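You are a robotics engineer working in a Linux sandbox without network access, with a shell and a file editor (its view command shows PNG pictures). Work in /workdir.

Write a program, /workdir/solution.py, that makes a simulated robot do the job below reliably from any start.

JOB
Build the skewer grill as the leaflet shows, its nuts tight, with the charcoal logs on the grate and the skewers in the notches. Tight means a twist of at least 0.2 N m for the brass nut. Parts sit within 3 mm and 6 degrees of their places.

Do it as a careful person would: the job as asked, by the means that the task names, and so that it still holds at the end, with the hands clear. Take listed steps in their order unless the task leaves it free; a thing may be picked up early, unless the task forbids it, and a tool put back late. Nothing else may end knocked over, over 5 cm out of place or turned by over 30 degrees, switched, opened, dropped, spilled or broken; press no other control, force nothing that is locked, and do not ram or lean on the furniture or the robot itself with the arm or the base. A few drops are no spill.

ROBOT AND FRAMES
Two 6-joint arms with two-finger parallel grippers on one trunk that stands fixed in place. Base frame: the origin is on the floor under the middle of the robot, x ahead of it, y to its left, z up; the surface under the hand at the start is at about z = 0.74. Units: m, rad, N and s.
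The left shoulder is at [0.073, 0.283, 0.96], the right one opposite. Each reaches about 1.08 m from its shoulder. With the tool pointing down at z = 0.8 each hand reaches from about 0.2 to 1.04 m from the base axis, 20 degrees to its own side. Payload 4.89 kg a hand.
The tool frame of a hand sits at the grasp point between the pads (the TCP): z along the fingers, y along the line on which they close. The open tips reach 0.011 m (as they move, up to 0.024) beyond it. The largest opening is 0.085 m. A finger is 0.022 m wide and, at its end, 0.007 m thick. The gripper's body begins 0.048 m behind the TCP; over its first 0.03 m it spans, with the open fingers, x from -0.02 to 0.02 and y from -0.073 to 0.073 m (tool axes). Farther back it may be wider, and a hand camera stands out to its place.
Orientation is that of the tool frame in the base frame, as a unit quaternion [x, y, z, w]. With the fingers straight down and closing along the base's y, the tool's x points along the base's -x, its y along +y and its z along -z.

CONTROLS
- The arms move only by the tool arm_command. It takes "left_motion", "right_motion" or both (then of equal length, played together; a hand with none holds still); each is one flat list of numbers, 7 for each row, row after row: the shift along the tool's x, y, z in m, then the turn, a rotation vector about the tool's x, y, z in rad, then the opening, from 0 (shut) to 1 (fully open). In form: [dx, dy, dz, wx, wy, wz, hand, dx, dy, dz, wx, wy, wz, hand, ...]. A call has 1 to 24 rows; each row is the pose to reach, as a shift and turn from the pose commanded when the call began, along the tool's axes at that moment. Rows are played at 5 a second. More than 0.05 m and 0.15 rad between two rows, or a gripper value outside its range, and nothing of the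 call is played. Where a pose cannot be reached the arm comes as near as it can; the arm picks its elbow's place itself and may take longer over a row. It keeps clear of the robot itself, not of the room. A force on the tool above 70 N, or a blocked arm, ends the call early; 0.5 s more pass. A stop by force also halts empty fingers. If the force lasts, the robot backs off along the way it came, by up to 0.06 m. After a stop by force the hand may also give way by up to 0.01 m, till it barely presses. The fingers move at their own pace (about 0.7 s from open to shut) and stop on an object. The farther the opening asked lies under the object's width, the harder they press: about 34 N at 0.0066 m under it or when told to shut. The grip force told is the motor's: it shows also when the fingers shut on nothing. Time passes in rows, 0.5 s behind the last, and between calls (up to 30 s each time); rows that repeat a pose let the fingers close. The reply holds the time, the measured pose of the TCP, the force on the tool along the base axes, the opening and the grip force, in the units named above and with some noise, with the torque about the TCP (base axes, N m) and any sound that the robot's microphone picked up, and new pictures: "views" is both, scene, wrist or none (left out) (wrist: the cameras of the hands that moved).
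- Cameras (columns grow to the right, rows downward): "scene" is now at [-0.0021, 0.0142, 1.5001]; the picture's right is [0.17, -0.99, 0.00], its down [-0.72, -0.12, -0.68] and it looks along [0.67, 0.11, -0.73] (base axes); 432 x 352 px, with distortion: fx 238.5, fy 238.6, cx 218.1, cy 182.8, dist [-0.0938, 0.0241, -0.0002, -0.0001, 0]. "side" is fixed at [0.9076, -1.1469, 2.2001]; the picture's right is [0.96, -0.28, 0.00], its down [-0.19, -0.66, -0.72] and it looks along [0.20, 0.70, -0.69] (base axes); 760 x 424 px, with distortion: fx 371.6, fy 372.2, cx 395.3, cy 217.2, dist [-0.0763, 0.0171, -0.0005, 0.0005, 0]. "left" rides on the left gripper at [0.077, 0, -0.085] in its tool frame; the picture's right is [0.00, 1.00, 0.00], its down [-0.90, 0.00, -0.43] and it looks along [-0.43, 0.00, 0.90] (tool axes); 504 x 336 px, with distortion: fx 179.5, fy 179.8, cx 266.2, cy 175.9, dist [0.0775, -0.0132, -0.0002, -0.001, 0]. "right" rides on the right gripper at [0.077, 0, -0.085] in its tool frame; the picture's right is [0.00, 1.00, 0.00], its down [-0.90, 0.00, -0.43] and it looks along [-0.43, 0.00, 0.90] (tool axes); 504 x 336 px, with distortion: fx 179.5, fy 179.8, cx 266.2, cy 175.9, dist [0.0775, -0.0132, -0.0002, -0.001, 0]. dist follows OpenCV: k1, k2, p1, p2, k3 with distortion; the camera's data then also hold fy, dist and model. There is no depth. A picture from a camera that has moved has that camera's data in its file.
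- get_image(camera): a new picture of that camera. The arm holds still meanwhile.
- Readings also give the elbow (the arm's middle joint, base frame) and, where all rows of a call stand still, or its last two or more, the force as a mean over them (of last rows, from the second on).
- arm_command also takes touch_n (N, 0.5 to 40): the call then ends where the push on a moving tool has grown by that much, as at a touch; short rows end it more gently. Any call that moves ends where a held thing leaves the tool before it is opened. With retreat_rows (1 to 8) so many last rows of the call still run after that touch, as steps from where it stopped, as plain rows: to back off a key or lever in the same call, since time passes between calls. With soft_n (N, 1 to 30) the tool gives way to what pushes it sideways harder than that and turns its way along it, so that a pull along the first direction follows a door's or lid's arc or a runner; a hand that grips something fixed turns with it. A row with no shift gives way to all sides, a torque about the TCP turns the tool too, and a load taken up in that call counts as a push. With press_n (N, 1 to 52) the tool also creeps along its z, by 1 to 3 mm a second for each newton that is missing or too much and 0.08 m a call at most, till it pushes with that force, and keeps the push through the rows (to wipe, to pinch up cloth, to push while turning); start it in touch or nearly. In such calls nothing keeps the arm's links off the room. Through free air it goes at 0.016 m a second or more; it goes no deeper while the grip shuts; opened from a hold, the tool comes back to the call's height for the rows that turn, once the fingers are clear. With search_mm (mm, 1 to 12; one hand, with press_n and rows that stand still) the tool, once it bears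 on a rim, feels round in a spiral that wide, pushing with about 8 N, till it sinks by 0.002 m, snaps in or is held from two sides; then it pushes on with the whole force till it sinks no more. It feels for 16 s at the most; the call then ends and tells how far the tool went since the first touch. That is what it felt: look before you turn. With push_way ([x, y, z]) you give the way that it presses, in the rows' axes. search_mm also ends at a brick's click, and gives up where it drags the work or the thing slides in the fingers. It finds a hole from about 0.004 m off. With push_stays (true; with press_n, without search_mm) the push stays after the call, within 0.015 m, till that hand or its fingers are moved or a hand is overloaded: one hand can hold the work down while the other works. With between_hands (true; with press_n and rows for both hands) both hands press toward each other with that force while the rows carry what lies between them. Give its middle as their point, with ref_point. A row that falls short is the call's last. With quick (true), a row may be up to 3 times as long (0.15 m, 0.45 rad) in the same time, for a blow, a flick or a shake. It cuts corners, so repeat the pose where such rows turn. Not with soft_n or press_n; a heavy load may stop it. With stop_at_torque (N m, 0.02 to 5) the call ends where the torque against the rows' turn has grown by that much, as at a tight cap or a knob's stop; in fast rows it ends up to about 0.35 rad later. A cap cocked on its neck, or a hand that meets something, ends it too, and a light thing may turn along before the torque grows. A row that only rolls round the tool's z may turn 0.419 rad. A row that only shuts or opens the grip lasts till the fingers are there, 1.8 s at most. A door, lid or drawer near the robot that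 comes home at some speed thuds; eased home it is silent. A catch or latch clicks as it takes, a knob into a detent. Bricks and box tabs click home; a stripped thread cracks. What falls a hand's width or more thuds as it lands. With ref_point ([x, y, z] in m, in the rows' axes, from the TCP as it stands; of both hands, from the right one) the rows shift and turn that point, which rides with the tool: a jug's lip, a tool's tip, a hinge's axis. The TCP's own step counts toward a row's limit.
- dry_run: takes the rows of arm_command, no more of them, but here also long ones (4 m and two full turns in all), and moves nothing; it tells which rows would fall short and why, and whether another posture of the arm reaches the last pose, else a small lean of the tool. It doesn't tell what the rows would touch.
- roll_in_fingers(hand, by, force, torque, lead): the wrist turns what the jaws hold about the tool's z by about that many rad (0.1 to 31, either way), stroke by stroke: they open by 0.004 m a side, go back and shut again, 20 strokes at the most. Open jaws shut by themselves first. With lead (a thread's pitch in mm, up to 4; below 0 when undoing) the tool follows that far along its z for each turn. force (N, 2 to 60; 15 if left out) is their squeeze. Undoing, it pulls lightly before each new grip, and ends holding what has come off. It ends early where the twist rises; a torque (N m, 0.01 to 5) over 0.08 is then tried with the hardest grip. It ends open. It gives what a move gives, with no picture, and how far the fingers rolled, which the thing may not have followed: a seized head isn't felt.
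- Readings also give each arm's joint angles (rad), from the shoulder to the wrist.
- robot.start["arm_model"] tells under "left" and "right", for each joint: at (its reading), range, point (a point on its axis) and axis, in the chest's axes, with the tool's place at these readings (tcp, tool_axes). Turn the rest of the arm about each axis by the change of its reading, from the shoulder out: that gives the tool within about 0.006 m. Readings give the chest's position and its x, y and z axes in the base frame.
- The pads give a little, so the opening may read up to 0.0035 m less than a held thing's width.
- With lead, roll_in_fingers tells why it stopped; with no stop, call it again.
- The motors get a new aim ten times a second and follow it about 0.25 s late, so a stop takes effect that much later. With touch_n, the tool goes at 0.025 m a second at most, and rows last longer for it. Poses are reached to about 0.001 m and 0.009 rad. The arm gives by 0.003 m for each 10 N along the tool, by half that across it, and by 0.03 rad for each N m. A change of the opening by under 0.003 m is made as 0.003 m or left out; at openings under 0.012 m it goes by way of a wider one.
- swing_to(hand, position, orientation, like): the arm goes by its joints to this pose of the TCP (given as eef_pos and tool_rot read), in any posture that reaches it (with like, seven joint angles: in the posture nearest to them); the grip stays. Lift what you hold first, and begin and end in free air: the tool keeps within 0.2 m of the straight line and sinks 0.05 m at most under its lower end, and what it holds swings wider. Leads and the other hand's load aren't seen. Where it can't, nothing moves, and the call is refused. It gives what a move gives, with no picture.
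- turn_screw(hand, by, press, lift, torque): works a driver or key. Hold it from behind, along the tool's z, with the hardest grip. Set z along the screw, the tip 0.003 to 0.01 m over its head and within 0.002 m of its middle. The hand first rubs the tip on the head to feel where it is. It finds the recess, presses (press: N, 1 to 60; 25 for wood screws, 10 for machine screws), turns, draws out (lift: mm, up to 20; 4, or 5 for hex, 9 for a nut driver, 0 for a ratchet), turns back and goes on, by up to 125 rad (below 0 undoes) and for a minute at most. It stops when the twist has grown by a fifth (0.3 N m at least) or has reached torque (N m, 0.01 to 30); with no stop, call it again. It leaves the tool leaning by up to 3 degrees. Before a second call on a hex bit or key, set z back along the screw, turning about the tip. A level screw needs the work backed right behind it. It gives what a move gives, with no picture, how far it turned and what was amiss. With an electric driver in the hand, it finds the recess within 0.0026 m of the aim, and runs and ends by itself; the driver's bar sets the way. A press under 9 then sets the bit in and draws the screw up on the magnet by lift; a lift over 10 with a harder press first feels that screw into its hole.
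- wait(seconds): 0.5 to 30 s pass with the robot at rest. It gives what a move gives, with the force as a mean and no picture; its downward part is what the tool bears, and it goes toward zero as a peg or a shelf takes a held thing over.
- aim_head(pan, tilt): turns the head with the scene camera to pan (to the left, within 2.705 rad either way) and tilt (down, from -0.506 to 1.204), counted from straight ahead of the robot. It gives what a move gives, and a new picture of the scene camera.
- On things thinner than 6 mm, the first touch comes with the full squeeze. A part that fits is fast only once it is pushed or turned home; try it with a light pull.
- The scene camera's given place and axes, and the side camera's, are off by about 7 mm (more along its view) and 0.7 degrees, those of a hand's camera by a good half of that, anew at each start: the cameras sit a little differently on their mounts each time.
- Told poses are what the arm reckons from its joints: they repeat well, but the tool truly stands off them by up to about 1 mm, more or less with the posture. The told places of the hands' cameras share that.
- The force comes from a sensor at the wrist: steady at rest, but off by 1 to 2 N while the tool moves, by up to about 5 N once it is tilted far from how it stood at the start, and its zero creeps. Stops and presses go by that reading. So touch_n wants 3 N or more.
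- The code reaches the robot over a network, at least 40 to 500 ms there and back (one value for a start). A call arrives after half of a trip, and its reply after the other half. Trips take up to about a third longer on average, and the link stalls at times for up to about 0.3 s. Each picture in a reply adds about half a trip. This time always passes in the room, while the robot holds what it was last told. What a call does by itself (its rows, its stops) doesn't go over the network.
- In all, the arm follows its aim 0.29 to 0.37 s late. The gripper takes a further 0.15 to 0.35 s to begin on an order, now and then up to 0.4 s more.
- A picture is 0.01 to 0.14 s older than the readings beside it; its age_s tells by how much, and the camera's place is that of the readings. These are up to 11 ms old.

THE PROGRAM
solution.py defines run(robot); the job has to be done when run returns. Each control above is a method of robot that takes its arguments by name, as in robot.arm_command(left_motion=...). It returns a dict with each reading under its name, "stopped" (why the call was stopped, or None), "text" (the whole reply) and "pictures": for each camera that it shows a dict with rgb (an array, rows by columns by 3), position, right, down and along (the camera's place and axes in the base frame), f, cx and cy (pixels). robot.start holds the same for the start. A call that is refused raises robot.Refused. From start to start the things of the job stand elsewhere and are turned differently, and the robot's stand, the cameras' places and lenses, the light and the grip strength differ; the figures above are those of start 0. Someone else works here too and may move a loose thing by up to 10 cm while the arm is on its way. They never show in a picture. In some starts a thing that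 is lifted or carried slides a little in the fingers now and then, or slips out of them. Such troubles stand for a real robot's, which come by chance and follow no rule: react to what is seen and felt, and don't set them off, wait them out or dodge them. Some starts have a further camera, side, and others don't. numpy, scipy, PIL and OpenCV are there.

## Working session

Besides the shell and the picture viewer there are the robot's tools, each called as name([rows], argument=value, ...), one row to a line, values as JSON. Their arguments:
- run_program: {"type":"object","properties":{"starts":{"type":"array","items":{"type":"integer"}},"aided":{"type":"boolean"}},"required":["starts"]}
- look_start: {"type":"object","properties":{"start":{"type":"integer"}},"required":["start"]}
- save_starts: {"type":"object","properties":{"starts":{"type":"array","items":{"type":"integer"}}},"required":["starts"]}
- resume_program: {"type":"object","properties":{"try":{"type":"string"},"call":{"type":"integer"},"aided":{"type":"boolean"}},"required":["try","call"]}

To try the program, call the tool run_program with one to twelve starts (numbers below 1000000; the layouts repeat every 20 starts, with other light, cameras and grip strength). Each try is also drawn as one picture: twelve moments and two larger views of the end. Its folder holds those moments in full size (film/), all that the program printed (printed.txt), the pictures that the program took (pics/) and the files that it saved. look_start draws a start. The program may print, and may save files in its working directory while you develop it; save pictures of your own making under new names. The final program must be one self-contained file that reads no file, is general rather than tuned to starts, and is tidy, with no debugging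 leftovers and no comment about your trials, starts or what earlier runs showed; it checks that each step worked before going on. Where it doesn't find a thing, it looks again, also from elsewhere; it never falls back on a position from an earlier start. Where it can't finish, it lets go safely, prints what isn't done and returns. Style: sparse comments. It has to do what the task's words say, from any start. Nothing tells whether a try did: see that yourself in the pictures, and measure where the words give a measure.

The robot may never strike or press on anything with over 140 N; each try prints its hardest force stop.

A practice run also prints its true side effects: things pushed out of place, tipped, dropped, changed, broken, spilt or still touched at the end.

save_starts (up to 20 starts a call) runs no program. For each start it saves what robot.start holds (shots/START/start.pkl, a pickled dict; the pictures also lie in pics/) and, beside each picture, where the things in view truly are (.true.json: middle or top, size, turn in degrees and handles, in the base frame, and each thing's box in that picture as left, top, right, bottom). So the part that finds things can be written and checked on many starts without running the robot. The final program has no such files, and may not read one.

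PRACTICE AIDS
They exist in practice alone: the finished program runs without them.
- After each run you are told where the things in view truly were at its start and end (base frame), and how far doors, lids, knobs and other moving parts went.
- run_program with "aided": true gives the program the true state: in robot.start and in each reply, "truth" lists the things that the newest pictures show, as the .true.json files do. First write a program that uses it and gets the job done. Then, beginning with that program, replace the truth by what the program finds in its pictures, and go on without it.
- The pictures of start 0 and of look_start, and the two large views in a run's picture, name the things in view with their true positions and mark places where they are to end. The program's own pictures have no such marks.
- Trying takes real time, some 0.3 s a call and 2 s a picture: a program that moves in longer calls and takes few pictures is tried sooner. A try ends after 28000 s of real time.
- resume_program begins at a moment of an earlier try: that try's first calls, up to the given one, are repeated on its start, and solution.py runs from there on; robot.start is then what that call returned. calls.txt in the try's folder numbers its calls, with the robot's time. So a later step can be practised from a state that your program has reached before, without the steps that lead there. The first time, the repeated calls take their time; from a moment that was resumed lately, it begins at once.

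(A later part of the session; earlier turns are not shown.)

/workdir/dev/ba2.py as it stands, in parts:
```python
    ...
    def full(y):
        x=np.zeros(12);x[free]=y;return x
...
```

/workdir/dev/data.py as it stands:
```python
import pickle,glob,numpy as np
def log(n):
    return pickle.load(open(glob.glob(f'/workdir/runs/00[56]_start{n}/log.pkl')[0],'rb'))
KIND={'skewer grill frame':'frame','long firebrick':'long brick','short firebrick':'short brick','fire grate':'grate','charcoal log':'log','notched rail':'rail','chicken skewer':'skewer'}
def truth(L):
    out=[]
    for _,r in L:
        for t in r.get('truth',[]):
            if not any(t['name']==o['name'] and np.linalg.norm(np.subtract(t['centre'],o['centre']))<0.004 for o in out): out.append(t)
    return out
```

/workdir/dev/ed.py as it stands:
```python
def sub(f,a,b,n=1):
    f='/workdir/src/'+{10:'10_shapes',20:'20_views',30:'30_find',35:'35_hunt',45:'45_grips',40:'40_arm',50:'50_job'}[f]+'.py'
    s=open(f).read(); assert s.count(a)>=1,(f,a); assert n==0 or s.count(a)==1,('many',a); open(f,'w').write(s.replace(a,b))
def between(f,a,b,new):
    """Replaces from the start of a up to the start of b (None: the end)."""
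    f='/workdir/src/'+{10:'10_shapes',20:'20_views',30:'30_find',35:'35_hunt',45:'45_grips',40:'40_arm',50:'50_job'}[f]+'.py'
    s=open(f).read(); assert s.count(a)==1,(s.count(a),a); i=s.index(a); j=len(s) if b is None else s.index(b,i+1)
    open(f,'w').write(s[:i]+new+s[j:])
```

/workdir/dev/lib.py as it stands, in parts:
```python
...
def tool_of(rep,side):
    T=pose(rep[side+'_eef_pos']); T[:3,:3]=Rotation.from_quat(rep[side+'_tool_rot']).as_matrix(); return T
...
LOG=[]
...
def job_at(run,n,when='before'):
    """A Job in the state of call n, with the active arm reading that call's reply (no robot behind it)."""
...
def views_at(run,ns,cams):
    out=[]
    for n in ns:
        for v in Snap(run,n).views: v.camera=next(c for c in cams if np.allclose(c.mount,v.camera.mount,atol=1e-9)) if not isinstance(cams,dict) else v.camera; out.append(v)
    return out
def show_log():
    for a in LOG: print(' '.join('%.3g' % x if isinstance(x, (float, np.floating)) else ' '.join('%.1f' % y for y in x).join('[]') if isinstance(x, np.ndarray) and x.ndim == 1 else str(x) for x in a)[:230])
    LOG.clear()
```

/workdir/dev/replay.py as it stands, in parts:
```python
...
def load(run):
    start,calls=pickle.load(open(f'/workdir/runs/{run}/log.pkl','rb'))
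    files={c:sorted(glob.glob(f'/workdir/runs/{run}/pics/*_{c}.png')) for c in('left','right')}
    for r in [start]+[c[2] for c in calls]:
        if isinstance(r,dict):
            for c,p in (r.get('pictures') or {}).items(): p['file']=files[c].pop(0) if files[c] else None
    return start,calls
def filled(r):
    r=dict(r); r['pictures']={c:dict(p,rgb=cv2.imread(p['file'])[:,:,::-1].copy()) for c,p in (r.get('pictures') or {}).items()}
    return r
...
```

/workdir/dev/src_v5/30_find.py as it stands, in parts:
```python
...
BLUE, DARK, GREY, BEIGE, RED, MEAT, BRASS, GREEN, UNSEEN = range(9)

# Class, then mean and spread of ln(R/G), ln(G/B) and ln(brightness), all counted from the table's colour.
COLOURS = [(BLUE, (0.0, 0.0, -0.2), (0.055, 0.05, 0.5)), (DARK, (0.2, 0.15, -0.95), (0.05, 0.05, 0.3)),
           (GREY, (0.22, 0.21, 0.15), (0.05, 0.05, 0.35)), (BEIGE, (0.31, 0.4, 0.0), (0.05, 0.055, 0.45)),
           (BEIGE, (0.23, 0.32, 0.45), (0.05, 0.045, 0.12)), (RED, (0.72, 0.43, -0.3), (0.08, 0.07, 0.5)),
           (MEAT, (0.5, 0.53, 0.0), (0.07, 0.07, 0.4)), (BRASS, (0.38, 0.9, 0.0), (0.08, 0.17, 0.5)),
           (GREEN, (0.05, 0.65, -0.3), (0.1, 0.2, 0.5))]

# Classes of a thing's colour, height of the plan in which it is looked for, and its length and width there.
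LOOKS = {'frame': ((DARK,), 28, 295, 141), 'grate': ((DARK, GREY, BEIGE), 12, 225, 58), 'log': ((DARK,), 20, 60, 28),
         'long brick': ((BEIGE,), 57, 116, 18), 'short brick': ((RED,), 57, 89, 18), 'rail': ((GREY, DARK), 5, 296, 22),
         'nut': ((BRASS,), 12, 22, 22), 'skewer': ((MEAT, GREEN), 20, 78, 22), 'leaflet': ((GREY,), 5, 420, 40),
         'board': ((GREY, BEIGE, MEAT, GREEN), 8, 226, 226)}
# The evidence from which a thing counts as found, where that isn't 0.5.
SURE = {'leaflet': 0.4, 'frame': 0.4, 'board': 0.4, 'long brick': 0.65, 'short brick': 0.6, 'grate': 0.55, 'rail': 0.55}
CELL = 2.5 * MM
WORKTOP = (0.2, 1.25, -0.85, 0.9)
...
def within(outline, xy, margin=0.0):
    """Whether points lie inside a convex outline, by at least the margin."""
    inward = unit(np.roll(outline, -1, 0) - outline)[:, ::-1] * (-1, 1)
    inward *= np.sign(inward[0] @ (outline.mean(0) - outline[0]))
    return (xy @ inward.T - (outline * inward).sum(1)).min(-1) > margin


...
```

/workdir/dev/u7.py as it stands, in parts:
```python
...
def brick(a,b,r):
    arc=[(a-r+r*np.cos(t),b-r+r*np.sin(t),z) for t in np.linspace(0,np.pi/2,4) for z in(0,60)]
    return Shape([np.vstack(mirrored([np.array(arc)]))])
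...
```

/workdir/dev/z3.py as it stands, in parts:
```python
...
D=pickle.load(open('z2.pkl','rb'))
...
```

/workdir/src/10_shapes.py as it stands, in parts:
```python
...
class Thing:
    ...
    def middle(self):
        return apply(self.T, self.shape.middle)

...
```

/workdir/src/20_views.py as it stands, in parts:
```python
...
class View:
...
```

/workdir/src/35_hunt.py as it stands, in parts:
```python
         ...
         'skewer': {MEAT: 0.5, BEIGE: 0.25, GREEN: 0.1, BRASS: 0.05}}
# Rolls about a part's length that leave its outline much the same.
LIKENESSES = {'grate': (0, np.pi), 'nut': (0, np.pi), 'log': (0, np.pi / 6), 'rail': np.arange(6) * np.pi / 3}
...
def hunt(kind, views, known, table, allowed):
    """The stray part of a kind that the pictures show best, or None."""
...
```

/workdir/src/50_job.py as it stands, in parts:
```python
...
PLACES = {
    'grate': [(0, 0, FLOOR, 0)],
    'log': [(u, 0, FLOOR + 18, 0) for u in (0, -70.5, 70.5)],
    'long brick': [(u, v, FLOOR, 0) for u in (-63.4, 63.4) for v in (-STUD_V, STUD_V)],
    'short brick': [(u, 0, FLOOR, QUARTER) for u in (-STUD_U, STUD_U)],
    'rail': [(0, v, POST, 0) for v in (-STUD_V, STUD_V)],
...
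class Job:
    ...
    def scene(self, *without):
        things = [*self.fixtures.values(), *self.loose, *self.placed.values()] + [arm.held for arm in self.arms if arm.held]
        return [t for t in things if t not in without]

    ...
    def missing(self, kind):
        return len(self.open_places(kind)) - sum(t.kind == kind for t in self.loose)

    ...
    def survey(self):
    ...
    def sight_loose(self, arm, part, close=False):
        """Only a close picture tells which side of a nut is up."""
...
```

```bash
cd /workdir/dev && export OMP_NUM_THREADS=1 OPENBLAS_NUM_THREADS=1 && cat > z5.py <<'E'
from z3 import *
GL=9
def mk2(cols):
    def f(image,blue):
        r,g,b=np.log(image/blue).T
        f=np.stack([r-g,g-b,(r+g+b)/3],-1)
        return np.array([c[0] for c in cols])[np.argmin([(((f-m)/s)**2).sum(-1) for _,m,s in cols],0)]
    return f
base=[c for i,c in enumerate(COLOURS) if i!=4]
V={'old':COLOURS,
 'a':base+[(GL,(0.19,0.26,0.38),(0.05,0.08,0.17)),(BRASS,(0.2,0.56,0.2),(0.05,0.1,0.17)),(RED,(0.58,0.42,0.0),(0.05,0.04,0.12))],
 'b':base+[(GL,(0.18,0.25,0.36),(0.05,0.09,0.2)),(BRASS,(0.2,0.56,0.18),(0.06,0.1,0.2)),(RED,(0.57,0.42,0.0),(0.04,0.035,0.1))]}
for kind in ('long brick','short brick','nut','rail','skewer','grate','board','log','frame'):
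    for name,cols in V.items():
        f=mk2(cols); cl=LOOKS[kind][0]; cl=cl+(GL,)*(GREY in cl or BEIGE in cl)
        labs=[f(c,b) for rows in D.values() for n,k,c,b in rows if k==kind]
        per=np.array([np.isin(l,cl).mean() for l in labs])
        print('%-12s %-5s'%(kind,name),len(per),'mean %.3f'%per.mean(),np.percentile(per,[0,0.3,1,5,10]).round(2),(np.bincount(np.concatenate(labs),minlength=10)/sum(map(len,labs))).round(3))
E
python3 z5.py; grep -n "GREY\|BEIGE\|UNSEEN\|zeros(9\|full(9" ../src/*.py | cut -c1-170
```

```text
long brick   old   2847 mean 0.968 [0.   0.11 0.42 0.82 0.92] [0.   0.   0.01 0.97 0.   0.01 0.   0.   0.   0.  ]
long brick   a     2847 mean 0.973 [0.   0.26 0.48 0.85 0.94] [0.   0.   0.   0.94 0.   0.01 0.   0.   0.   0.04]
long brick   b     2847 mean 0.973 [0.   0.26 0.48 0.85 0.94] [0.   0.   0.   0.94 0.   0.01 0.   0.   0.   0.04]
short brick  old   1466 mean 0.984 [0.23 0.59 0.76 0.9  0.96] [0.   0.   0.   0.   0.99 0.01 0.   0.   0.   0.  ]
short brick  a     1466 mean 0.986 [0.23 0.65 0.77 0.91 0.96] [0.   0.   0.   0.   0.99 0.   0.   0.   0.   0.  ]
short brick  b     1466 mean 0.986 [0.23 0.65 0.77 0.91 0.96] [0.   0.   0.   0.   0.99 0.   0.   0.   0.   0.  ]
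nut          old   2675 mean 0.888 [0.   0.   0.06 0.4  0.7 ] [0.   0.   0.   0.01 0.   0.   0.9  0.09 0.   0.  ]
nut          a     2675 mean 0.916 [0.   0.   0.27 0.68 0.77] [0.   0.   0.   0.01 0.   0.   0.93 0.06 0.   0.  ]
nut          b     2675 mean 0.917 [0.   0.   0.27 0.68 0.77] [0.   0.   0.   0.01 0.   0.   0.93 0.06 0.   0.  ]
rail         old   1951 mean 0.937 [0.   0.22 0.53 0.74 0.83] [0.02 0.1  0.85 0.03 0.   0.   0.   0.   0.   0.  ]
rail         a     1951 mean 0.938 [0.   0.22 0.53 0.74 0.83] [0.02 0.1  0.81 0.03 0.   0.   0.   0.   0.   0.04]
rail         b     1951 mean 0.938 [0.   0.22 0.53 0.74 0.83] [0.02 0.1  0.79 0.03 0.   0.   0.   0.   0.   0.06]
skewer       old   1614 mean 0.853 [0.   0.01 0.25 0.69 0.75] [0.   0.   0.01 0.07 0.01 0.69 0.06 0.17 0.   0.  ]
skewer       a     1614 mean 0.848 [0.   0.01 0.25 0.69 0.75] [0.   0.   0.01 0.07 0.01 0.68 0.06 0.17 0.   0.  ]
skewer       b     1614 mean 0.849 [0.   0.01 0.25 0.69 0.75] [0.   0.   0.01 0.07 0.01 0.69 0.06 0.17 0.   0.  ]
grate        old   858 mean 0.962 [0.31 0.63 0.75 0.84 0.89] [0.01 0.08 0.28 0.61 0.   0.   0.   0.01 0.   0.  ]
grate        a     858 mean 0.962 [0.31 0.63 0.75 0.84 0.89] [0.01 0.08 0.27 0.59 0.   0.   0.   0.01 0.   0.02]
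grate        b     858 mean 0.962 [0.31 0.63 0.75 0.84 0.89] [0.01 0.08 0.28 0.6  0.   0.   0.   0.01 0.   0.01]
board        old   583 mean 0.954 [0.47 0.68 0.79 0.86 0.87] [0.06 0.   0.8  0.1  0.   0.02 0.   0.01 0.   0.  ]
board        a     583 mean 0.954 [0.47 0.68 0.79 0.86 0.87] [0.06 0.   0.63 0.07 0.   0.02 0.   0.01 0.   0.2 ]
board        b     583 mean 0.954 [0.47 0.68 0.79 0.86 0.87] [0.06 0.   0.75 0.07 0.   0.02 0.   0.01 0.   0.07]
log          old   2277 mean 0.950 [0.06 0.27 0.37 0.63 0.84] [0.   0.97 0.   0.01 0.   0.   0.   0.01 0.   0.  ]
log          a     2277 mean 0.950 [0.06 0.27 0.37 0.63 0.84] [0.   0.97 0.   0.01 0.   0.   0.   0.01 0.   0.  ]
log          b     2277 mean 0.950 [0.06 0.27 0.37 0.63 0.84] [0.   0.97 0.   0.01 0.   0.   0.   0.01 0.   0.  ]
frame        old   1062 mean 0.833 [0.31 0.37 0.41 0.5  0.57] [0.01 0.84 0.02 0.07 0.02 0.   0.   0.04 0.   0.  ]
frame        a     1062 mean 0.833 [0.31 0.37 0.41 0.5  0.57] [0.01 0.84 0.02 0.07 0.02 0.   0.   0.04 0.   0.  ]
frame        b     1062 mean 0.833 [0.31 0.37 0.41 0.5  0.57] [0.01 0.84 0.02 0.07 0.02 0.   0.   0.04 0.   0.  ]
../src/30_find.py:5:BLUE, DARK, GREY, BEIGE, RED, MEAT, BRASS, GREEN, UNSEEN = range(9)
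../src/30_find.py:9:           (GREY, (0.22, 0.21, 0.15), (0.05, 0.05, 0.35)), (BEIGE, (0.31, 0.4, 0.0), (0.05, 0.055, 0.45)),
../src/30_find.py:10:           (BEIGE, (0.23, 0.32, 0.45), (0.05, 0.045, 0.12)), (RED, (0.72, 0.43, -0.3), (0.08, 0.07, 0.5)),
../src/30_find.py:15:LOOKS = {'frame': ((DARK,), 28, 295, 141), 'grate': ((DARK, GREY, BEIGE), 12, 225, 58), 'log': ((DARK,), 20, 60, 28),
../src/30_find.py:16:         'long brick': ((BEIGE,), 57, 116, 18), 'short brick': ((RED,), 57, 89, 18), 'rail': ((GREY, DARK), 5, 296, 22),
../src/30_find.py:17:         'nut': ((BRASS,), 12, 22, 22), 'skewer': ((MEAT, GREEN), 20, 78, 22), 'leaflet': ((GREY,), 5, 420, 40),
../src/30_find.py:18:         'board': ((GREY, BEIGE, MEAT, GREEN), 8, 226, 226)}
../src/30_find.py:35:        view.labels[view.free == 0] = UNSEEN
../src/30_find.py:45:    value, trust = np.zeros(9, np.float32), np.full(9, 0.5, np.float32)
../src/30_find.py:47:    trust[UNSEEN] = 0
../src/35_hunt.py:5:TONES = {'table': {BLUE: 1}, 'frame': {DARK: 0.95, GREEN: 0.05}, 'board': {GREY: 0.95, BEIGE: 0.1}, 'log': {DARK: 1},
../src/35_hunt.py:6:         'grate': {GREY: 0.45, BEIGE: 0.5, DARK: 0.05, GREEN: 0.02}, 'long brick': {BEIGE: 1}, 'short brick': {RED: 1},
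../src/35_hunt.py:7:         'rail': {GREY: 0.85, DARK: 0.12, BEIGE: 0.03}, 'nut': {BRASS: 0.75, GREEN: 0.15, BEIGE: 0.08},
../src/35_hunt.py:8:         'skewer': {MEAT: 0.5, BEIGE: 0.25, GREEN: 0.1, BRASS: 0.05}}
../src/35_hunt.py:18:    return np.array([0.03 + TONES[kind].get(tone, 0) if kind in TONES else 1 for tone in range(UNSEEN + 1)], np.float32)
../src/35_hunt.py:33:        gain = np.clip(np.log(tones(kind)[seen] / cv2.dilate(expected, np.ones((3, 3)))) / 2.5, -1, 1) * (seen != UNSEEN)
```

```bash
cd /workdir/dev && export OMP_NUM_THREADS=1 OPENBLAS_NUM_THREADS=1 && cp -r ../src src_v6 && cat > e1.py <<'E'
from ed import *
sub(30,"BLUE, DARK, GREY, BEIGE, RED, MEAT, BRASS, GREEN, UNSEEN = range(9)","BLUE, DARK, GREY, BEIGE, RED, MEAT, BRASS, GREEN, GLARE, UNSEEN = range(10)")
between(30,"# Class, then mean and spread","# The evidence from which",'''# Class, then mean and spread of ln(R/G), ln(G/B) and ln(brightness), all counted from the table's colour.
# The last three are what overexposure makes of pale things, of brass and of red brick.
COLOURS = [(BLUE, (0.0, 0.0, -0.2), (0.055, 0.05, 0.5)), (DARK, (0.2, 0.15, -0.95), (0.05, 0.05, 0.3)),
           (GREY, (0.22, 0.21, 0.15), (0.05, 0.05, 0.35)), (BEIGE, (0.31, 0.4, 0.0), (0.05, 0.055, 0.45)),
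           (RED, (0.72, 0.43, -0.3), (0.08, 0.07, 0.5)), (MEAT, (0.5, 0.53, 0.0), (0.07, 0.07, 0.4)),
           (BRASS, (0.38, 0.9, 0.0), (0.08, 0.17, 0.5)), (GREEN, (0.05, 0.65, -0.3), (0.1, 0.2, 0.5)),
           (GLARE, (0.18, 0.25, 0.36), (0.05, 0.09, 0.2)), (BRASS, (0.2, 0.56, 0.18), (0.06, 0.1, 0.2)),
           (RED, (0.57, 0.42, 0.0), (0.04, 0.035, 0.1))]

# Classes of a thing's colour, height of the plan in which it is looked for, and its length and width there.
LOOKS = {'frame': ((DARK,), 28, 295, 141), 'grate': ((DARK, GREY, BEIGE, GLARE), 12, 225, 58), 'log': ((DARK,), 20, 60, 28),
         'long brick': ((BEIGE, GLARE), 57, 116, 18), 'short brick': ((RED,), 57, 89, 18), 'nut': ((BRASS,), 12, 22, 22),
         'rail': ((GREY, DARK, GLARE), 5, 296, 22), 'skewer': ((MEAT, GREEN), 20, 78, 22),
         'leaflet': ((GREY, GLARE), 5, 420, 40), 'board': ((GREY, BEIGE, MEAT, GREEN, GLARE), 8, 226, 226)}
''')
sub(30,"np.zeros(9, np.float32), np.full(9, 0.5, np.float32)","np.zeros(UNSEEN + 1, np.float32), np.full(UNSEEN + 1, 0.5, np.float32)")
between(35,"TONES = {","# Rolls about",'''TONES = {'table': {BLUE: 1}, 'frame': {DARK: 0.95, GREEN: 0.05}, 'board': {GREY: 0.95, BEIGE: 0.1, GLARE: 0.6},
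         'grate': {GREY: 0.45, BEIGE: 0.5, DARK: 0.05, GREEN: 0.02, GLARE: 0.3}, 'log': {DARK: 1},
         'long brick': {BEIGE: 1, GLARE: 0.3}, 'short brick': {RED: 1}, 'rail': {GREY: 0.85, DARK: 0.12, BEIGE: 0.03, GLARE: 0.5},
         'nut': {BRASS: 0.75, GREEN: 0.15, BEIGE: 0.08}, 'skewer': {MEAT: 0.5, BEIGE: 0.25, GREEN: 0.1, BRASS: 0.05}}
''')
E
cat ed.py; python3 e1.py && sed -n 1,28p ../src/30_find.py && sed -n 1,14p ../src/35_hunt.py; cat w5.py; cat y5.py; cat replay.py
```

```text
def sub(f,a,b,n=1):
    f='/workdir/src/'+{10:'10_shapes',20:'20_views',30:'30_find',35:'35_hunt',45:'45_grips',40:'40_arm',50:'50_job'}[f]+'.py'
    s=open(f).read(); assert s.count(a)>=1,(f,a); assert n==0 or s.count(a)==1,('many',a); open(f,'w').write(s.replace(a,b))
def between(f,a,b,new):
    """Replaces from the start of a up to the start of b (None: the end)."""
    f='/workdir/src/'+{10:'10_shapes',20:'20_views',30:'30_find',35:'35_hunt',45:'45_grips',40:'40_arm',50:'50_job'}[f]+'.py'
    s=open(f).read(); assert s.count(a)==1,(s.count(a),a); i=s.index(a); j=len(s) if b is None else s.index(b,i+1)
    open(f,'w').write(s[:i]+new+s[j:])


# ---------------------------------------------------------------- finding things by colour

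BLUE, DARK, GREY, BEIGE, RED, MEAT, BRASS, GREEN, GLARE, UNSEEN = range(10)

# Class, then mean and spread of ln(R/G), ln(G/B) and ln(brightness), all counted from the table's colour.
# The last three are what overexposure makes of pale things, of brass and of red brick.
COLOURS = [(BLUE, (0.0, 0.0, -0.2), (0.055, 0.05, 0.5)), (DARK, (0.2, 0.15, -0.95), (0.05, 0.05, 0.3)),
           (GREY, (0.22, 0.21, 0.15), (0.05, 0.05, 0.35)), (BEIGE, (0.31, 0.4, 0.0), (0.05, 0.055, 0.45)),
           (RED, (0.72, 0.43, -0.3), (0.08, 0.07, 0.5)), (MEAT, (0.5, 0.53, 0.0), (0.07, 0.07, 0.4)),
           (BRASS, (0.38, 0.9, 0.0), (0.08, 0.17, 0.5)), (GREEN, (0.05, 0.65, -0.3), (0.1, 0.2, 0.5)),
           (GLARE, (0.18, 0.25, 0.36), (0.05, 0.09, 0.2)), (BRASS, (0.2, 0.56, 0.18), (0.06, 0.1, 0.2)),
           (RED, (0.57, 0.42, 0.0), (0.04, 0.035, 0.1))]

# Classes of a thing's colour, height of the plan in which it is looked for, and its length and width there.
LOOKS = {'frame': ((DARK,), 28, 295, 141), 'grate': ((DARK, GREY, BEIGE, GLARE), 12, 225, 58), 'log': ((DARK,), 20, 60, 28),
         'long brick': ((BEIGE, GLARE), 57, 116, 18), 'short brick': ((RED,), 57, 89, 18), 'nut': ((BRASS,), 12, 22, 22),
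         'rail': ((GREY, DARK, GLARE), 5, 296, 22), 'skewer': ((MEAT, GREEN), 20, 78, 22),
         'leaflet': ((GREY, GLARE), 5, 420, 40), 'board': ((GREY, BEIGE, MEAT, GREEN, GLARE), 8, 226, 226)}
# The evidence from which a thing counts as found, where that isn't 0.5.
SURE = {'leaflet': 0.4, 'frame': 0.4, 'board': 0.4, 'long brick': 0.65, 'short brick': 0.6, 'grate': 0.55, 'rail': 0.55}
CELL = 2.5 * MM
WORKTOP = (0.2, 1.25, -0.85, 0.9)


def labels(view):
    if not hasattr(view, 'labels'):


# ---------------------------------------------------------------- finding a part that may lie any way up

TONES = {'table': {BLUE: 1}, 'frame': {DARK: 0.95, GREEN: 0.05}, 'board': {GREY: 0.95, BEIGE: 0.1, GLARE: 0.6},
         'grate': {GREY: 0.45, BEIGE: 0.5, DARK: 0.05, GREEN: 0.02, GLARE: 0.3}, 'log': {DARK: 1},
         'long brick': {BEIGE: 1, GLARE: 0.3}, 'short brick': {RED: 1}, 'rail': {GREY: 0.85, DARK: 0.12, BEIGE: 0.03, GLARE: 0.5},
         'nut': {BRASS: 0.75, GREEN: 0.15, BEIGE: 0.08}, 'skewer': {MEAT: 0.5, BEIGE: 0.25, GREEN: 0.1, BRASS: 0.05}}
# Rolls about a part's length that leave its outline much the same.
LIKENESSES = {'grate': (0, np.pi), 'nut': (0, np.pi), 'log': (0, np.pi / 6), 'rail': np.arange(6) * np.pi / 3}
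SHELVES = (0, BOARD, FLOOR, FLOOR + 18, POST, POST + 2, POST + 5)
FOCAL, CENTRE = 120, np.array([170, 115])
RAYS = np.stack([*np.meshgrid(*(np.arange(-c, c + 1) / FOCAL for c in CENTRE)), np.ones(2 * CENTRE[::-1] + 1)], -1).astype(np.float32)

from lib import *
import re,random
def triples(run):
    out=[]
    for l in open(f'/workdir/runs/{run}/notes.txt'):
        if re.match(r'\d+ +sits',l):
            n=int(l.split()[0])
            if n not in out: out.append(n)
    return out
def pics_before(run,n):
    calls=RP.load(run)[1]; ns=[k for k in range(n-8,n+1) if isinstance(calls[k-1][2],dict) and calls[k-1][2].get('pictures')]
    return ns[-3:]
def err(a,b):
    pa,pb=apply(a.T,a.shape.corners),apply(b.T,b.shape.corners)
    return max(-b.shape.depth(apply(inv(b.T),pa)).min(),0)*1000
if __name__=='__main__':
  rnd=random.Random(int(sys.argv[1]))
  for run in sys.argv[2:]:
    for n in triples(run):
        ns=pics_before(run,n)
        j=job_at(run,n,'after'); V=views_at(run,ns,[a.camera for a in j.arms]); c=np.mean([v.tool[:2,3] for v in V],0)
        allowed=lambda xy:(abs(xy-c)<0.22).all(-1)&within(j.table,xy,0.005)
        near=[t for t in j.loose+[p for p in j.placed.values() if p.kind in j.uncovered()] if (abs(t.middle[:2]-c)<0.2).all()]
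        out=[]
        for t in rnd.sample(near,min(2,len(near))):
            t0=time.time(); LOG.clear(); p=hunt(t.kind,V,j.scene(t),j.table,allowed); top=LOG[0] if LOG else [0]*11
            out.append('%s%s %s (%.2f %.2f %.2f) d%.0f'%(t.kind,'' if t in j.loose else '*','NONE' if p is None else '%.1f'%err(p,t),*top[-3:],np.linalg.norm(t.middle[:2]-c)*1000))
        k=rnd.choice(list(PLACES)); LOG.clear(); p=hunt(k,V,j.scene(),j.table,allowed); top=LOG[0] if LOG else [0]*11
        out.append('no %s %s (%.2f %.2f %.2f)'%(k,'ok' if p is None else 'PHANTOM '+str(p.middle*1000),*top[-3:]))
        print(run[4:],n,' | '.join(out),flush=True)
from u8 import *
for n in map(int,sys.argv[1:]):
    L=log(n); st=L[0][1]
    if 'arm_model' not in st: st=dict(RP.filled(RP.load('008_start0')[0]),**{k:v for k,v in st.items() if k!='pictures'}); st['pictures']=L[0][1]['pictures']
    job=Job(types.SimpleNamespace(start=st,Refused=KeyError)); cams={a.side:a.camera for a in job.arms}
    V=views_of(L,['survey'],cams); job.look_everywhere=lambda:(V,WORKTOP); job.calibrate=lambda *a:None; job.look_round=lambda s:([],None)
    _fit=fit
    LOG.clear(); 
    try: job.survey()
    except Exception as e: print(e)
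    sk=[t for t in job.loose if t.kind=='skewer']; T=[t for t in true_things(L) if t.kind=='skewer']
    conf=[a for a in LOG if a[0]=='    confirmed' and a[1] and a[1][0][0]=='skewer']
    print(n,len(job.loose),len(sk),[c[-1] for c in conf[0][1]] if conf else None)
    sk=confirmed(guesses('skewer',6,V,job.scene(*sk),job.table),4,V,job.scene(*sk),job.table)
    for s in sk: find_point(s,V,job.scene())
    out=[]
    for t in T:
        s=min(sk,key=lambda s:np.linalg.norm(s.T[:2,3]-t.T[:2,3])); fit([s],nearest_views(V,s),job.scene(*[q for q in job.loose if q.kind=='skewer'])); d=apply(inv(s.T),t.T[:3,3])*1000; out.append('%.1f,%.1f'%tuple(-d[:2]))
    print('     ',' '.join(out),flush=True)
"""replay(run, stop) -> module globals and the Job as it stood when call `stop` (1-based) had just returned + processed up to the next call."""
import pickle,glob,json,cv2,sys,os,numpy as np
class Done(BaseException): pass
def load(run):
    start,calls=pickle.load(open(f'/workdir/runs/{run}/log.pkl','rb'))
    files={c:sorted(glob.glob(f'/workdir/runs/{run}/pics/*_{c}.png')) for c in('left','right')}
    for r in [start]+[c[2] for c in calls]:
        if isinstance(r,dict):
            for c,p in (r.get('pictures') or {}).items(): p['file']=files[c].pop(0) if files[c] else None
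    return start,calls
def filled(r):
    r=dict(r); r['pictures']={c:dict(p,rgb=cv2.imread(p['file'])[:,:,::-1].copy()) for c,p in (r.get('pictures') or {}).items()}
    return r
class Fake:
    class Refused(Exception): pass
    def __init__(s,run,stop):
        start,s.calls=load(run); s.start=filled(start); s.i=0; s.stop=stop
    def __getattr__(s,name):
        def call(**kw):
            if s.i>=min(s.stop,len(s.calls)): raise Done
            n,k,r=s.calls[s.i]; s.i+=1
            assert n==name,(s.i,n,name)
            if isinstance(r,str): raise s.Refused(r)
            return filled(r)
        return call
def replay(run,stop=10**6,src=None,hook=None):
    G={'REPLAY':1,'__name__':'sol'}; exec(open(src or f'/workdir/runs/{run}/solution.py').read(),G)
    jobs=[]; init=G['Job'].__init__
    def i2(s,*a): jobs.append(s); init(s,*a)
    G['Job'].__init__=i2
    if hook: hook(G)
    d=os.getcwd(); os.chdir('/tmp')
    try: G['run'](Fake(run,stop))
    except Done: pass
    os.chdir(d)
    return G,jobs[0]
```

```bash
cd /workdir/dev && export OMP_NUM_THREADS=1 OPENBLAS_NUM_THREADS=1 && cat > z6.py <<'E'
from lib import *
import types,collections
# survey on the recorded pictures of a run: what is found, with the weakest accepted and strongest rejected scores
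for run in sys.argv[1:]:
    start,calls=RP.load(run); st=RP.filled(start)
    job=Job(types.SimpleNamespace(start=st,Refused=KeyError)); cams={a.side:a.camera for a in job.arms}; V=[]
    for n,k,r in calls[:10]:
        r=RP.filled(r)
        V+=[View(cams[s],r['pictures'][s],tool_of(r,s),r[s+'_opening']) for s in('left','right') if s in r['pictures']]
    job.look_everywhere=lambda:(V,WORKTOP); job.calibrate=lambda *a:None; job.look_round=lambda s:([],None)
    LOG.clear(); job.survey()
    out=[]
    for a in LOG:
        if a[0]=='    confirmed' and a[1]: out.append(a[1][0][0][:7]+' '+','.join('%d'%(100*c[-1]) for c in sorted(a[1],key=lambda c:-c[-1])))
    print(run[4:],len(job.loose),len(job.fixtures),{k:job.missing(k) for k in PLACES if job.missing(k)},' | '.join(out),flush=True)
E
(python3 z6.py 025_start215 025_start202 025_start214 025_start205 025_start208 025_start211 025_start212 025_start213 018_start100 018_start101 018_start103 018_start104 018_start106 018_start107 018_start109 018_start110 > /tmp/z6.txt 2>&1 &) ; cat > z7.py <<'E'
from lib import *
run='025_start215'
j=job_at(run,174,'after'); V=views_at(run,[172,173,174],[a.camera for a in j.arms])
p=hunt('long brick',V,j.scene(),j.table,lambda xy:within(j.table,xy,0.005)); show_log(); print(p and p.middle)
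j=job_at(run,119); t=min(j.loose,key=lambda t:np.linalg.norm(t.middle[:2]-(.403,.415))); j.active.view=views_at(run,[119],[a.camera for a in j.arms])[0]
j.sight_loose(j.active,t); show_log()
E
python3 z7.py; timeout 500 python3 w5.py 1 025_start215 025_start202; cat /tmp/z6.txt
```

```text
    hunt long brick [622.1 644.5 770.0] up [-0.0 0.0 100.0] yaw -68.2 1.57 0.872 0.524
    hunt long brick [622.1 644.5 770.0] up [-0.0 0.0 100.0] yaw -68.2 1.57 0.872 0.524
    hunt long brick [622.1 644.5 770.0] up [0.0 -0.0 100.0] yaw 112 1.57 0.872 0.524
[0.62 0.64 0.77]
  part [2.0 0.1 -0.0 -0.0 -0.0 23.3] 1
start215 40 nut 0.1 (1.96 0.95 0.84) d207 | rail 0.4 (1.53 0.84 0.52) d192 | no long brick ok (-6.36 0.08 -5.99)
start215 88 rail 1.3 (1.38 0.82 0.39) d192 | nut 0.1 (1.90 0.91 0.82) d150 | no skewer ok (0.16 0.53 -0.04)
start215 125 long brick* 0.8 (2.06 0.98 0.91) d88 | long brick* 0.7 (2.07 0.99 0.91) d84 | no nut ok (0.73 0.05 1.13)
start215 157 log* 0.4 (1.22 0.94 0.13) d70 | nut 0.1 (1.92 0.89 0.87) d150 | no grate ok (-0.12 0.39 -0.06)
start215 160 long brick* 0.7 (2.07 0.98 0.92) d87 | rail 0.6 (1.39 0.84 0.38) d192 | no skewer ok (-0.43 0.00 -0.10)
start202 44 nut 1.2 (1.62 0.97 0.48) d224 | grate* 2.3 (1.93 0.92 0.84) d2 | no rail ok (-0.01 0.00 -0.01)
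start202 90 rail 0.0 (1.71 0.85 0.69) d177 | log* 0.4 (1.11 0.89 0.07) d3 | no short brick ok (-0.45 0.00 0.00)
start202 157 log* 0.4 (1.16 0.90 0.14) d71 | log* 1.9 (1.15 0.89 0.13) d2 | no rail ok (-0.01 0.00 -0.01)
start202 187 nut 0.1 (1.96 0.89 0.90) d162 | log* 4.3 (1.09 0.89 0.05) d70 | no grate ok (-0.21 0.15 -0.03)
start202 221 nut 0.1 (1.93 0.91 0.85) d163 | rail* 1.2 (2.04 0.82 1.09) d56 | no nut ok (-0.15 0.37 -0.07)
start202 294 log* 0.9 (1.18 0.86 0.22) d69 | log* 0.8 (1.13 0.89 0.13) d2 | no short brick ok (-0.07 0.00 -0.03)
start202 352 skewer* 1.9 (1.91 0.87 0.87) d22 | skewer* 2.4 (1.97 0.85 0.95) d67 | no nut ok (0.09 0.11 -0.18)
start215 20 3 {} leaflet 94 | frame 84 | board 60 | grate 89,34,32 | rail 90,87,31 | short b 95,88,31 | long br 98,97,96,89 | log 97,94,92 | skewer 72,72,71,70,35 | nut 94,94,92,89
start202 20 3 {} leaflet 92 | frame 78 | board 59,34 | grate 91 | rail 90,83,34 | short b 97,88 | long br 96,93,92,91 | log 92,92,88,56 | skewer 67,65,65,60,36 | nut 95,94,89,86
start214 20 3 {} leaflet 94 | frame 84 | board 65 | grate 89,33,33 | rail 92,91,45,45 | short b 99,93,50 | long br 97,97,97,96,92,49 | log 96,95,88 | skewer 77,75,75,69,35 | nut 96,96,95,92
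start205 20 3 {} leaflet 89,49 | frame 81 | board 59 | grate 89,37,36 | rail 88,88,35,32 | short b 98,91,48 | long br 97,94,91,85,48 | log 93,93,91 | skewer 78,77,76,72,37 | nut 94,92,87,87
start208 20 3 {} leaflet 88 | frame 82 | board 65 | grate 88,32 | rail 90,87,44,30 | short b 98,94 | long br 97,96,94,92,35 | log 96,94,93 | skewer 79,79,78,78,41 | nut 96,91,91,91
start211 20 3 {} leaflet 89,41 | frame 83 | board 72 | grate 90,40,38 | rail 91,90,36,33 | short b 94,93,33 | long br 98,95,94,88,50 | log 92,89,86,31 | skewer 83,82,76,72,41 | nut 95,93,93,91
start212 20 3 {} leaflet 93 | frame 82 | board 69 | grate 87,36,35 | rail 88,88,49,40 | short b 95,87,44,35 | long br 96,96,96,92 | log 94,92,91 | skewer 84,83,81,80,43 | nut 95,93,93,91,50
start213 20 3 {} leaflet 86 | frame 83 | board 69 | grate 89,36 | rail 90,89,33 | short b 98,91,34 | long br 98,93,92,91 | log 94,93,88,50 | skewer 85,84,84,80,41,34 | nut 95,95,94,94
start100 20 3 {} leaflet 85 | frame 81 | board 71 | grate 90,37,34 | rail 92,85,40,31 | short b 97,94 | long br 97,96,95,88,42 | log 95,93,91 | skewer 84,82,80,80,43,32 | nut 97,95,92,85
```

```bash
cd /workdir && cat /tmp/z6.txt | tail -7 | cut -c1-250; show(){ awk -v a=$2 -v b=$3 '$1>=a && $1<=b' runs/$1/notes.txt | grep -v "stays\|hunt" | cut -c1-190; echo; }; show 025_start208 145 152; show 025_start208 213 213;  show 025_start214 25 36; show 025_start214 160 215; show 025_start212 240 266; show 025_start205 268 282
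```

```text
start208 20 3 {} leaflet 88 | frame 82 | board 65 | grate 88,32 | rail 90,87,44,30 | short b 98,94 | long br 97,96,94,92,35 | log 96,94,93 | skewer 79,79,78,78,41 | nut 96,91,91,91
start211 20 3 {} leaflet 89,41 | frame 83 | board 72 | grate 90,40,38 | rail 91,90,36,33 | short b 94,93,33 | long br 98,95,94,88,50 | log 92,89,86,31 | skewer 83,82,76,72,41 | nut 95,93,93,91
start212 20 3 {} leaflet 93 | frame 82 | board 69 | grate 87,36,35 | rail 88,88,49,40 | short b 95,87,44,35 | long br 96,96,96,92 | log 94,92,91 | skewer 84,83,81,80,43 | nut 95,93,93,91,50
start213 20 3 {} leaflet 86 | frame 83 | board 69 | grate 89,36 | rail 90,89,33 | short b 98,91,34 | long br 98,93,92,91 | log 94,93,88,50 | skewer 85,84,84,80,41,34 | nut 95,95,94,94
start100 20 3 {} leaflet 85 | frame 81 | board 71 | grate 90,37,34 | rail 92,85,40,31 | short b 97,94 | long br 97,96,95,88,42 | log 95,93,91 | skewer 84,82,80,80,43,32 | nut 97,95,92,85
start101 20 3 {} leaflet 81 | frame 84 | board 64,31 | grate 92,39,39 | rail 92,89 | short b 98,95 | long br 97,94,90,86 | log 95,94,93,67 | skewer 83,82,81,80,34,30 | nut 94,92,92,91
start103 20 3 {} leaflet 88 | frame 77 | board 56 | grate 92,38,35 | rail 87,83,44,42 | short b 95,94 | long br 96,96,96,95 | log 98,92,88,46 | skewer 74,72,72,63 | nut 91,89,89,87
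145   off [-0.1 -0.2 63.4 0.3 -2.2 -1.9] (0, 0, 0)
146   in row 15 (left hand): TOUCH [0.1 -0.0 -0.3 0.3 -2.2 -1.9] [-0.1 -0.2 -0.2]
151   frame [0.3 -0.1 -0.5 -0.0 -0.0 1.0] 0.831
151   sits log (-70.5, 0) [-3.6 0.6 0.1 0.1 -0.7 0.7] 0.872
151 UNPLACED log (-70.5, 0, 47.0, 0)
151   sits log (0, 0) [-0.2 -0.2 0.1 -0.3 0.2 -5.0] 0.929
151   sits log (70.5, 0) [0.1 0.6 0.2 0.1 0.3 -1.8] 0.896
151   sits long brick (63.4, -58.0) [0.2 0.2 0.0 0.5 0.4 -7.9] 0.953
151   sits long brick (-63.4, -58.0) [-0.6 0.4 -0.1 0.4 -0.8 0.1] 0.996
151   sits long brick (-63.4, 58.0) [-0.3 0.3 0.2 0.2 0.9 -4.2] 1
151   sits long brick (63.4, 58.0) [-0.1 -0.0 0.1 0.2 -0.5 -1.9] 0.966
151 choose short brick [513.4 485.6] (135.2, 0) 0.196 left lean 0 gcost 0 open 48 roll 0
152   part [0.6 1.8 -0.0 0.0 0.0 -10.7] 0.993

213   frame [0.9 0.1 0.0 -0.0 -0.0 -1.4] 0.811
213   sits log (0, 0) [-0.2 -0.1 0.1 -0.2 0.2 -4.9] 0.917
213   sits log (70.5, 0) [-0.2 0.5 0.2 0.3 0.5 -1.6] 0.892
213   sits log (-70.5, 0) [-3.6 0.6 0.0 0.1 -0.6 0.0] 0.875
213 UNPLACED log (-70.5, 0, 47.0, 0)
213   sits rail (0, -58.0) [-0.5 0.6 1.2 1.0 -0.3 -1.8] 0.875
213   sits rail (0, 58.0) [-0.2 -0.8 1.0 -2.6 -1.4 3.4] 0.876
213 choose nut [562.3 1.1] (135.2, -58.0) 0.0114 left lean 0 gcost 0 open 55 roll 0

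26     point 0.359 0.682 12 10
26     point 0.343 0.606 11 13
26     point 0.33 0.606 11 12
26     point 0.376 0.677 11 13
26 choose grate [804.5 -123.2] (0, 0) 7.05 right lean 0 gcost 2.8 open 65 roll 0.05
27   part [-0.0 -0.2 0.0 0.0 0.0 -1.9] 0.874
28   part [-0.3 0.1 0.0 0.0 0.0 -1.8] 0.822
30   part [0.2 -0.1 0.0 0.0 0.0 2.3] 0.794
31   shut 58.5 [0.1 -0.4 0.1] [0.2 -0.4 -0.1 0.0 -1.0 1.7]
31   gripped [-0.1 0.1 0.1 -0.1 -0.2 3.0]
32   held [-0.1 0.0 0.0 -0.1 -0.1 1.1] 0.692 F [-0.3 0.4 -4.8] open 58.5
33   held [-2.2 -0.1 -6.0 0.4 180.5 -5.0] 0.812 F [0.1 0.0 -3.9] open 58.1
33 TROUBLE the grate does not sit in the fingers as it should [808.9 55.0 886.1]
35   laid [-0.1 -0.5 0.5 2.0 -3.0 7.6]

160   in row 4 (left hand): TOUCH [-1.1 0.3 57.4 4.1 -0.7 2.8] [-0.8 0.4 -2.1]
161   held [-0.0 -0.1 -0.0 0.0 0.1 -1.3] 0.725 F [-0.6 0.0 -2.6] open 17.9
161   frame [-0.2 0.5 -0.0 0.0 0.0 3.4] 0.832
163   off [1.2 -0.4 62.8 -3.0 3.6 -1.9] (1.2, 0, 0)
164   in row 5 (left hand): TOUCH [1.5 0.4 53.3 4.1 -0.6 -1.9] [-0.5 -0.1 -2.1]
165   held [0.1 0.1 -7.9 0.0 -0.9 1.5] 0.778 F [-0.5 0.4 -2.8] open 17.9
165   frame [-0.2 -0.1 0.0 -0.0 -0.0 -0.6] 0.816
169   off [-0.8 0.6 63.2 4.1 -1.5 -1.2] (-1.2, 0, 0)
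170   in row 7 (left hand): TOUCH [-1.8 0.5 43.6 2.7 2.8 -2.6] [-1.3 0.5 -2.5]
171   held [0.0 0.0 -0.0 0.0 0.0 -0.1] 0.644 F [-0.6 0.2 -2.2] open 17.9
171   frame [0.3 -0.2 -0.0 -0.0 -0.0 -1.8] 0.85
175   off [0.5 0.8 62.8 -7.2 -4.3 -0.9] (0, 1.2, 0)
176   in row 8 (left hand): TOUCH [0.7 0.4 41.3 -7.2 -4.3 -0.9] [-0.8 0.2 -1.3]
177   held [0.0 -0.0 -0.0 -0.0 -0.0 -0.6] 0.644 F [0.2 0.1 -2.1] open 17.9
177   frame [-0.0 -0.1 0.1 0.0 0.0 -1.1] 0.815
181   off [0.4 -1.5 63.2 -0.2 5.6 2.4] (0, -1.2, 0)
182   in row 8 (left hand): TOUCH [0.4 -1.1 37.1 1.2 4.2 2.4] [-1.2 0.6 -2.0]
183   held [-0.0 0.0 -0.0 0.0 0.0 0.3] 0.567 F [-0.3 -0.1 -2.8] open 17.9
183   frame [-0.1 0.2 -0.0 -0.0 -0.0 1.8] 0.794
187   off [-0.5 0.2 62.8 -0.2 5.6 9.4] (0, 0, 0.008)
188   in row 9 (left hand): TOUCH [0.5 0.3 34.0 -0.2 2.8 6.6] [-0.2 0.4 -1.8]
189   held [0.0 -0.1 -0.0 -0.0 0.0 -1.3] 0.589 F [-0.1 0.9 -2.0] open 17.9
189   frame [0.1 -0.0 0.1 0.0 0.0 -0.5] 0.815
193   off [-0.2 1.4 63.5 8.3 -2.8 -2.6] (0, 0, -0.008)
194   in row 11 (left hand): TOUCH [-1.0 0.6 28.6 1.3 1.4 -11.1] [-0.3 0.2 -1.4]
194 TROUBLE the long brick does not go into its place [867.5 25.5 864.1]
196   laid [0.3 -0.2 11.2 -1.6 -1.4 5.1]
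204   frame [0.1 0.2 -0.5 0.0 -0.0 3.2] 0.809
207   frame [-0.3 0.2 0.1 0.0 0.0 0.1] 0.818
207   sits log (0, 0) [0.6 0.6 0.1 -0.1 -0.0 -2.5] 0.912
207   sits log (70.5, 0) [1.3 -0.2 -0.1 0.2 0.1 -3.8] 0.906
207   sits log (-70.5, 0) [0.3 -0.5 0.1 0.1 0.1 4.7] 0.948
207   sits long brick (63.4, 58.0) [0.1 0.6 -0.4 -0.2 0.9 -6.6] 0.949
207   sits long brick (-63.4, 58.0) [-0.0 0.6 -0.2 0.5 0.5 9.3] 0.986
207 choose long brick [630.5 375.6] (-63.4, -58.0) 1.15 left lean 0 gcost 0 open 48 roll 0
209   part [0.7 -0.1 -0.0 0.0 0.0 3.5] 1
210   part [-0.2 0.2 -0.0 0.0 -0.0 -2.7] 1
212   part [-0.3 0.4 -0.0 0.0 0.0 -7.5] 0.833
213   shut 17.9 [-0.6 0.7 -0.6] [0.3 0.3 0.1 0.0 -2.8 -4.9]
213   gripped [-0.0 -0.2 -0.0 0.0 0.1 4.6]
214   held [0.0 0.0 -0.0 0.0 0.0 0.5] 0.976 F [-0.5 0.5 -1.5] open 17.9
215   held [0.0 0.0 -5.5 -0.0 -0.4 -0.9] 0.989 F [-1.4 0.1 -1.9] open 17.9
215   frame [-0.1 -0.4 -0.0 -0.0 -0.0 -2.6] 0.769

240   screw the twist at the wrist rose to the torque asked for 37.6 859 [-0.7 -0.1 0.9] 36.8
242 choose nut [476.0 309.3] (-135.2, -58.0) 0.0382 left lean 0 gcost 0 open 55 roll 0
243   part [0.2 -0.6 0.0 -0.0 0.0 -0.0] 0.917
244   part [-0.4 0.3 0.0 -0.0 0.0 -0.0] 0.896
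246   part [-0.1 -0.0 0.0 -0.0 0.0 -0.0] 0.958
247   shut 25 [-1.1 0.4 1.3] [-0.2 -0.1 -0.1 -6.2 -1.0 1.1]
247   gripped [0.1 -0.3 0.0 -0.0 0.0 -0.0]
248 TEXT row 8 (left hand): the held thing left the tool; the commanded pose is now the measured one
248 TROUBLE the nut has slipped out of the fingers [476.0 308.9 795.7]
252 choose nut [475.4 307.8] (-135.2, 58.0) 0.0328 left lean 0 gcost 0 open 55 roll 0
253   part [-0.3 -0.2 0.0 -0.0 0.0 -0.0] 0.896
254   part [0.2 -0.0 0.0 -0.0 0.0 -0.0] 0.833
256   part [-0.5 -0.4 0.0 -0.0 0.0 0.0] 0.958
257   shut 25 [-1.1 0.3 1.2] [0.2 0.2 0.5 0.0 0.0 -7.2]
257   gripped [-0.0 0.4 -0.0 -0.0 0.0 -0.0]
258 TEXT row 9 (left hand): the held thing left the tool; the commanded pose is now the measured one
258 TROUBLE the nut has slipped out of the fingers [476.2 307.7 796.8]
262 choose nut [470.7 308.7] (-135.2, -58.0) 0.0455 left lean 0 gcost 0 open 55 roll 0
263   part [-0.2 -0.1 0.0 -0.0 -0.0 -0.0] 0.917
264   part [0.6 -0.2 0.0 -0.0 -0.0 -0.0] 0.875
266   part [0.1 -0.3 0.0 -0.0 -0.0 0.0] 0.958

268   screw the twist at the wrist rose to the torque asked for 38 862 [0.4 0.0 -0.1] 36.5
270 choose nut [822.8 272.4] (135.2, -58.0) 0.0133 left lean 0 gcost 0 open 55 roll 0
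271   part [-0.0 -0.9 -0.0 -0.0 -0.0 0.0] 0.938
272   part [0.5 -0.0 0.0 -0.0 -0.0 -0.0] 0.896
274   part [-0.1 0.0 0.0 -0.0 -0.0 0.0] 1
275   shut 24.7 [0.4 0.1 0.3] [0.1 0.2 0.3 -4.0 -4.0 2.8]
275   gripped [-0.0 0.2 0.0 -0.0 -0.0 0.0]
276 TEXT row 9 (left hand): the held thing left the tool; the commanded pose is now the measured one
276 TROUBLE the nut has slipped out of the fingers [823.3 272.1 796.8]
280   frame [-0.4 0.6 -0.6 -0.0 -0.0 -0.0] 0.801
```

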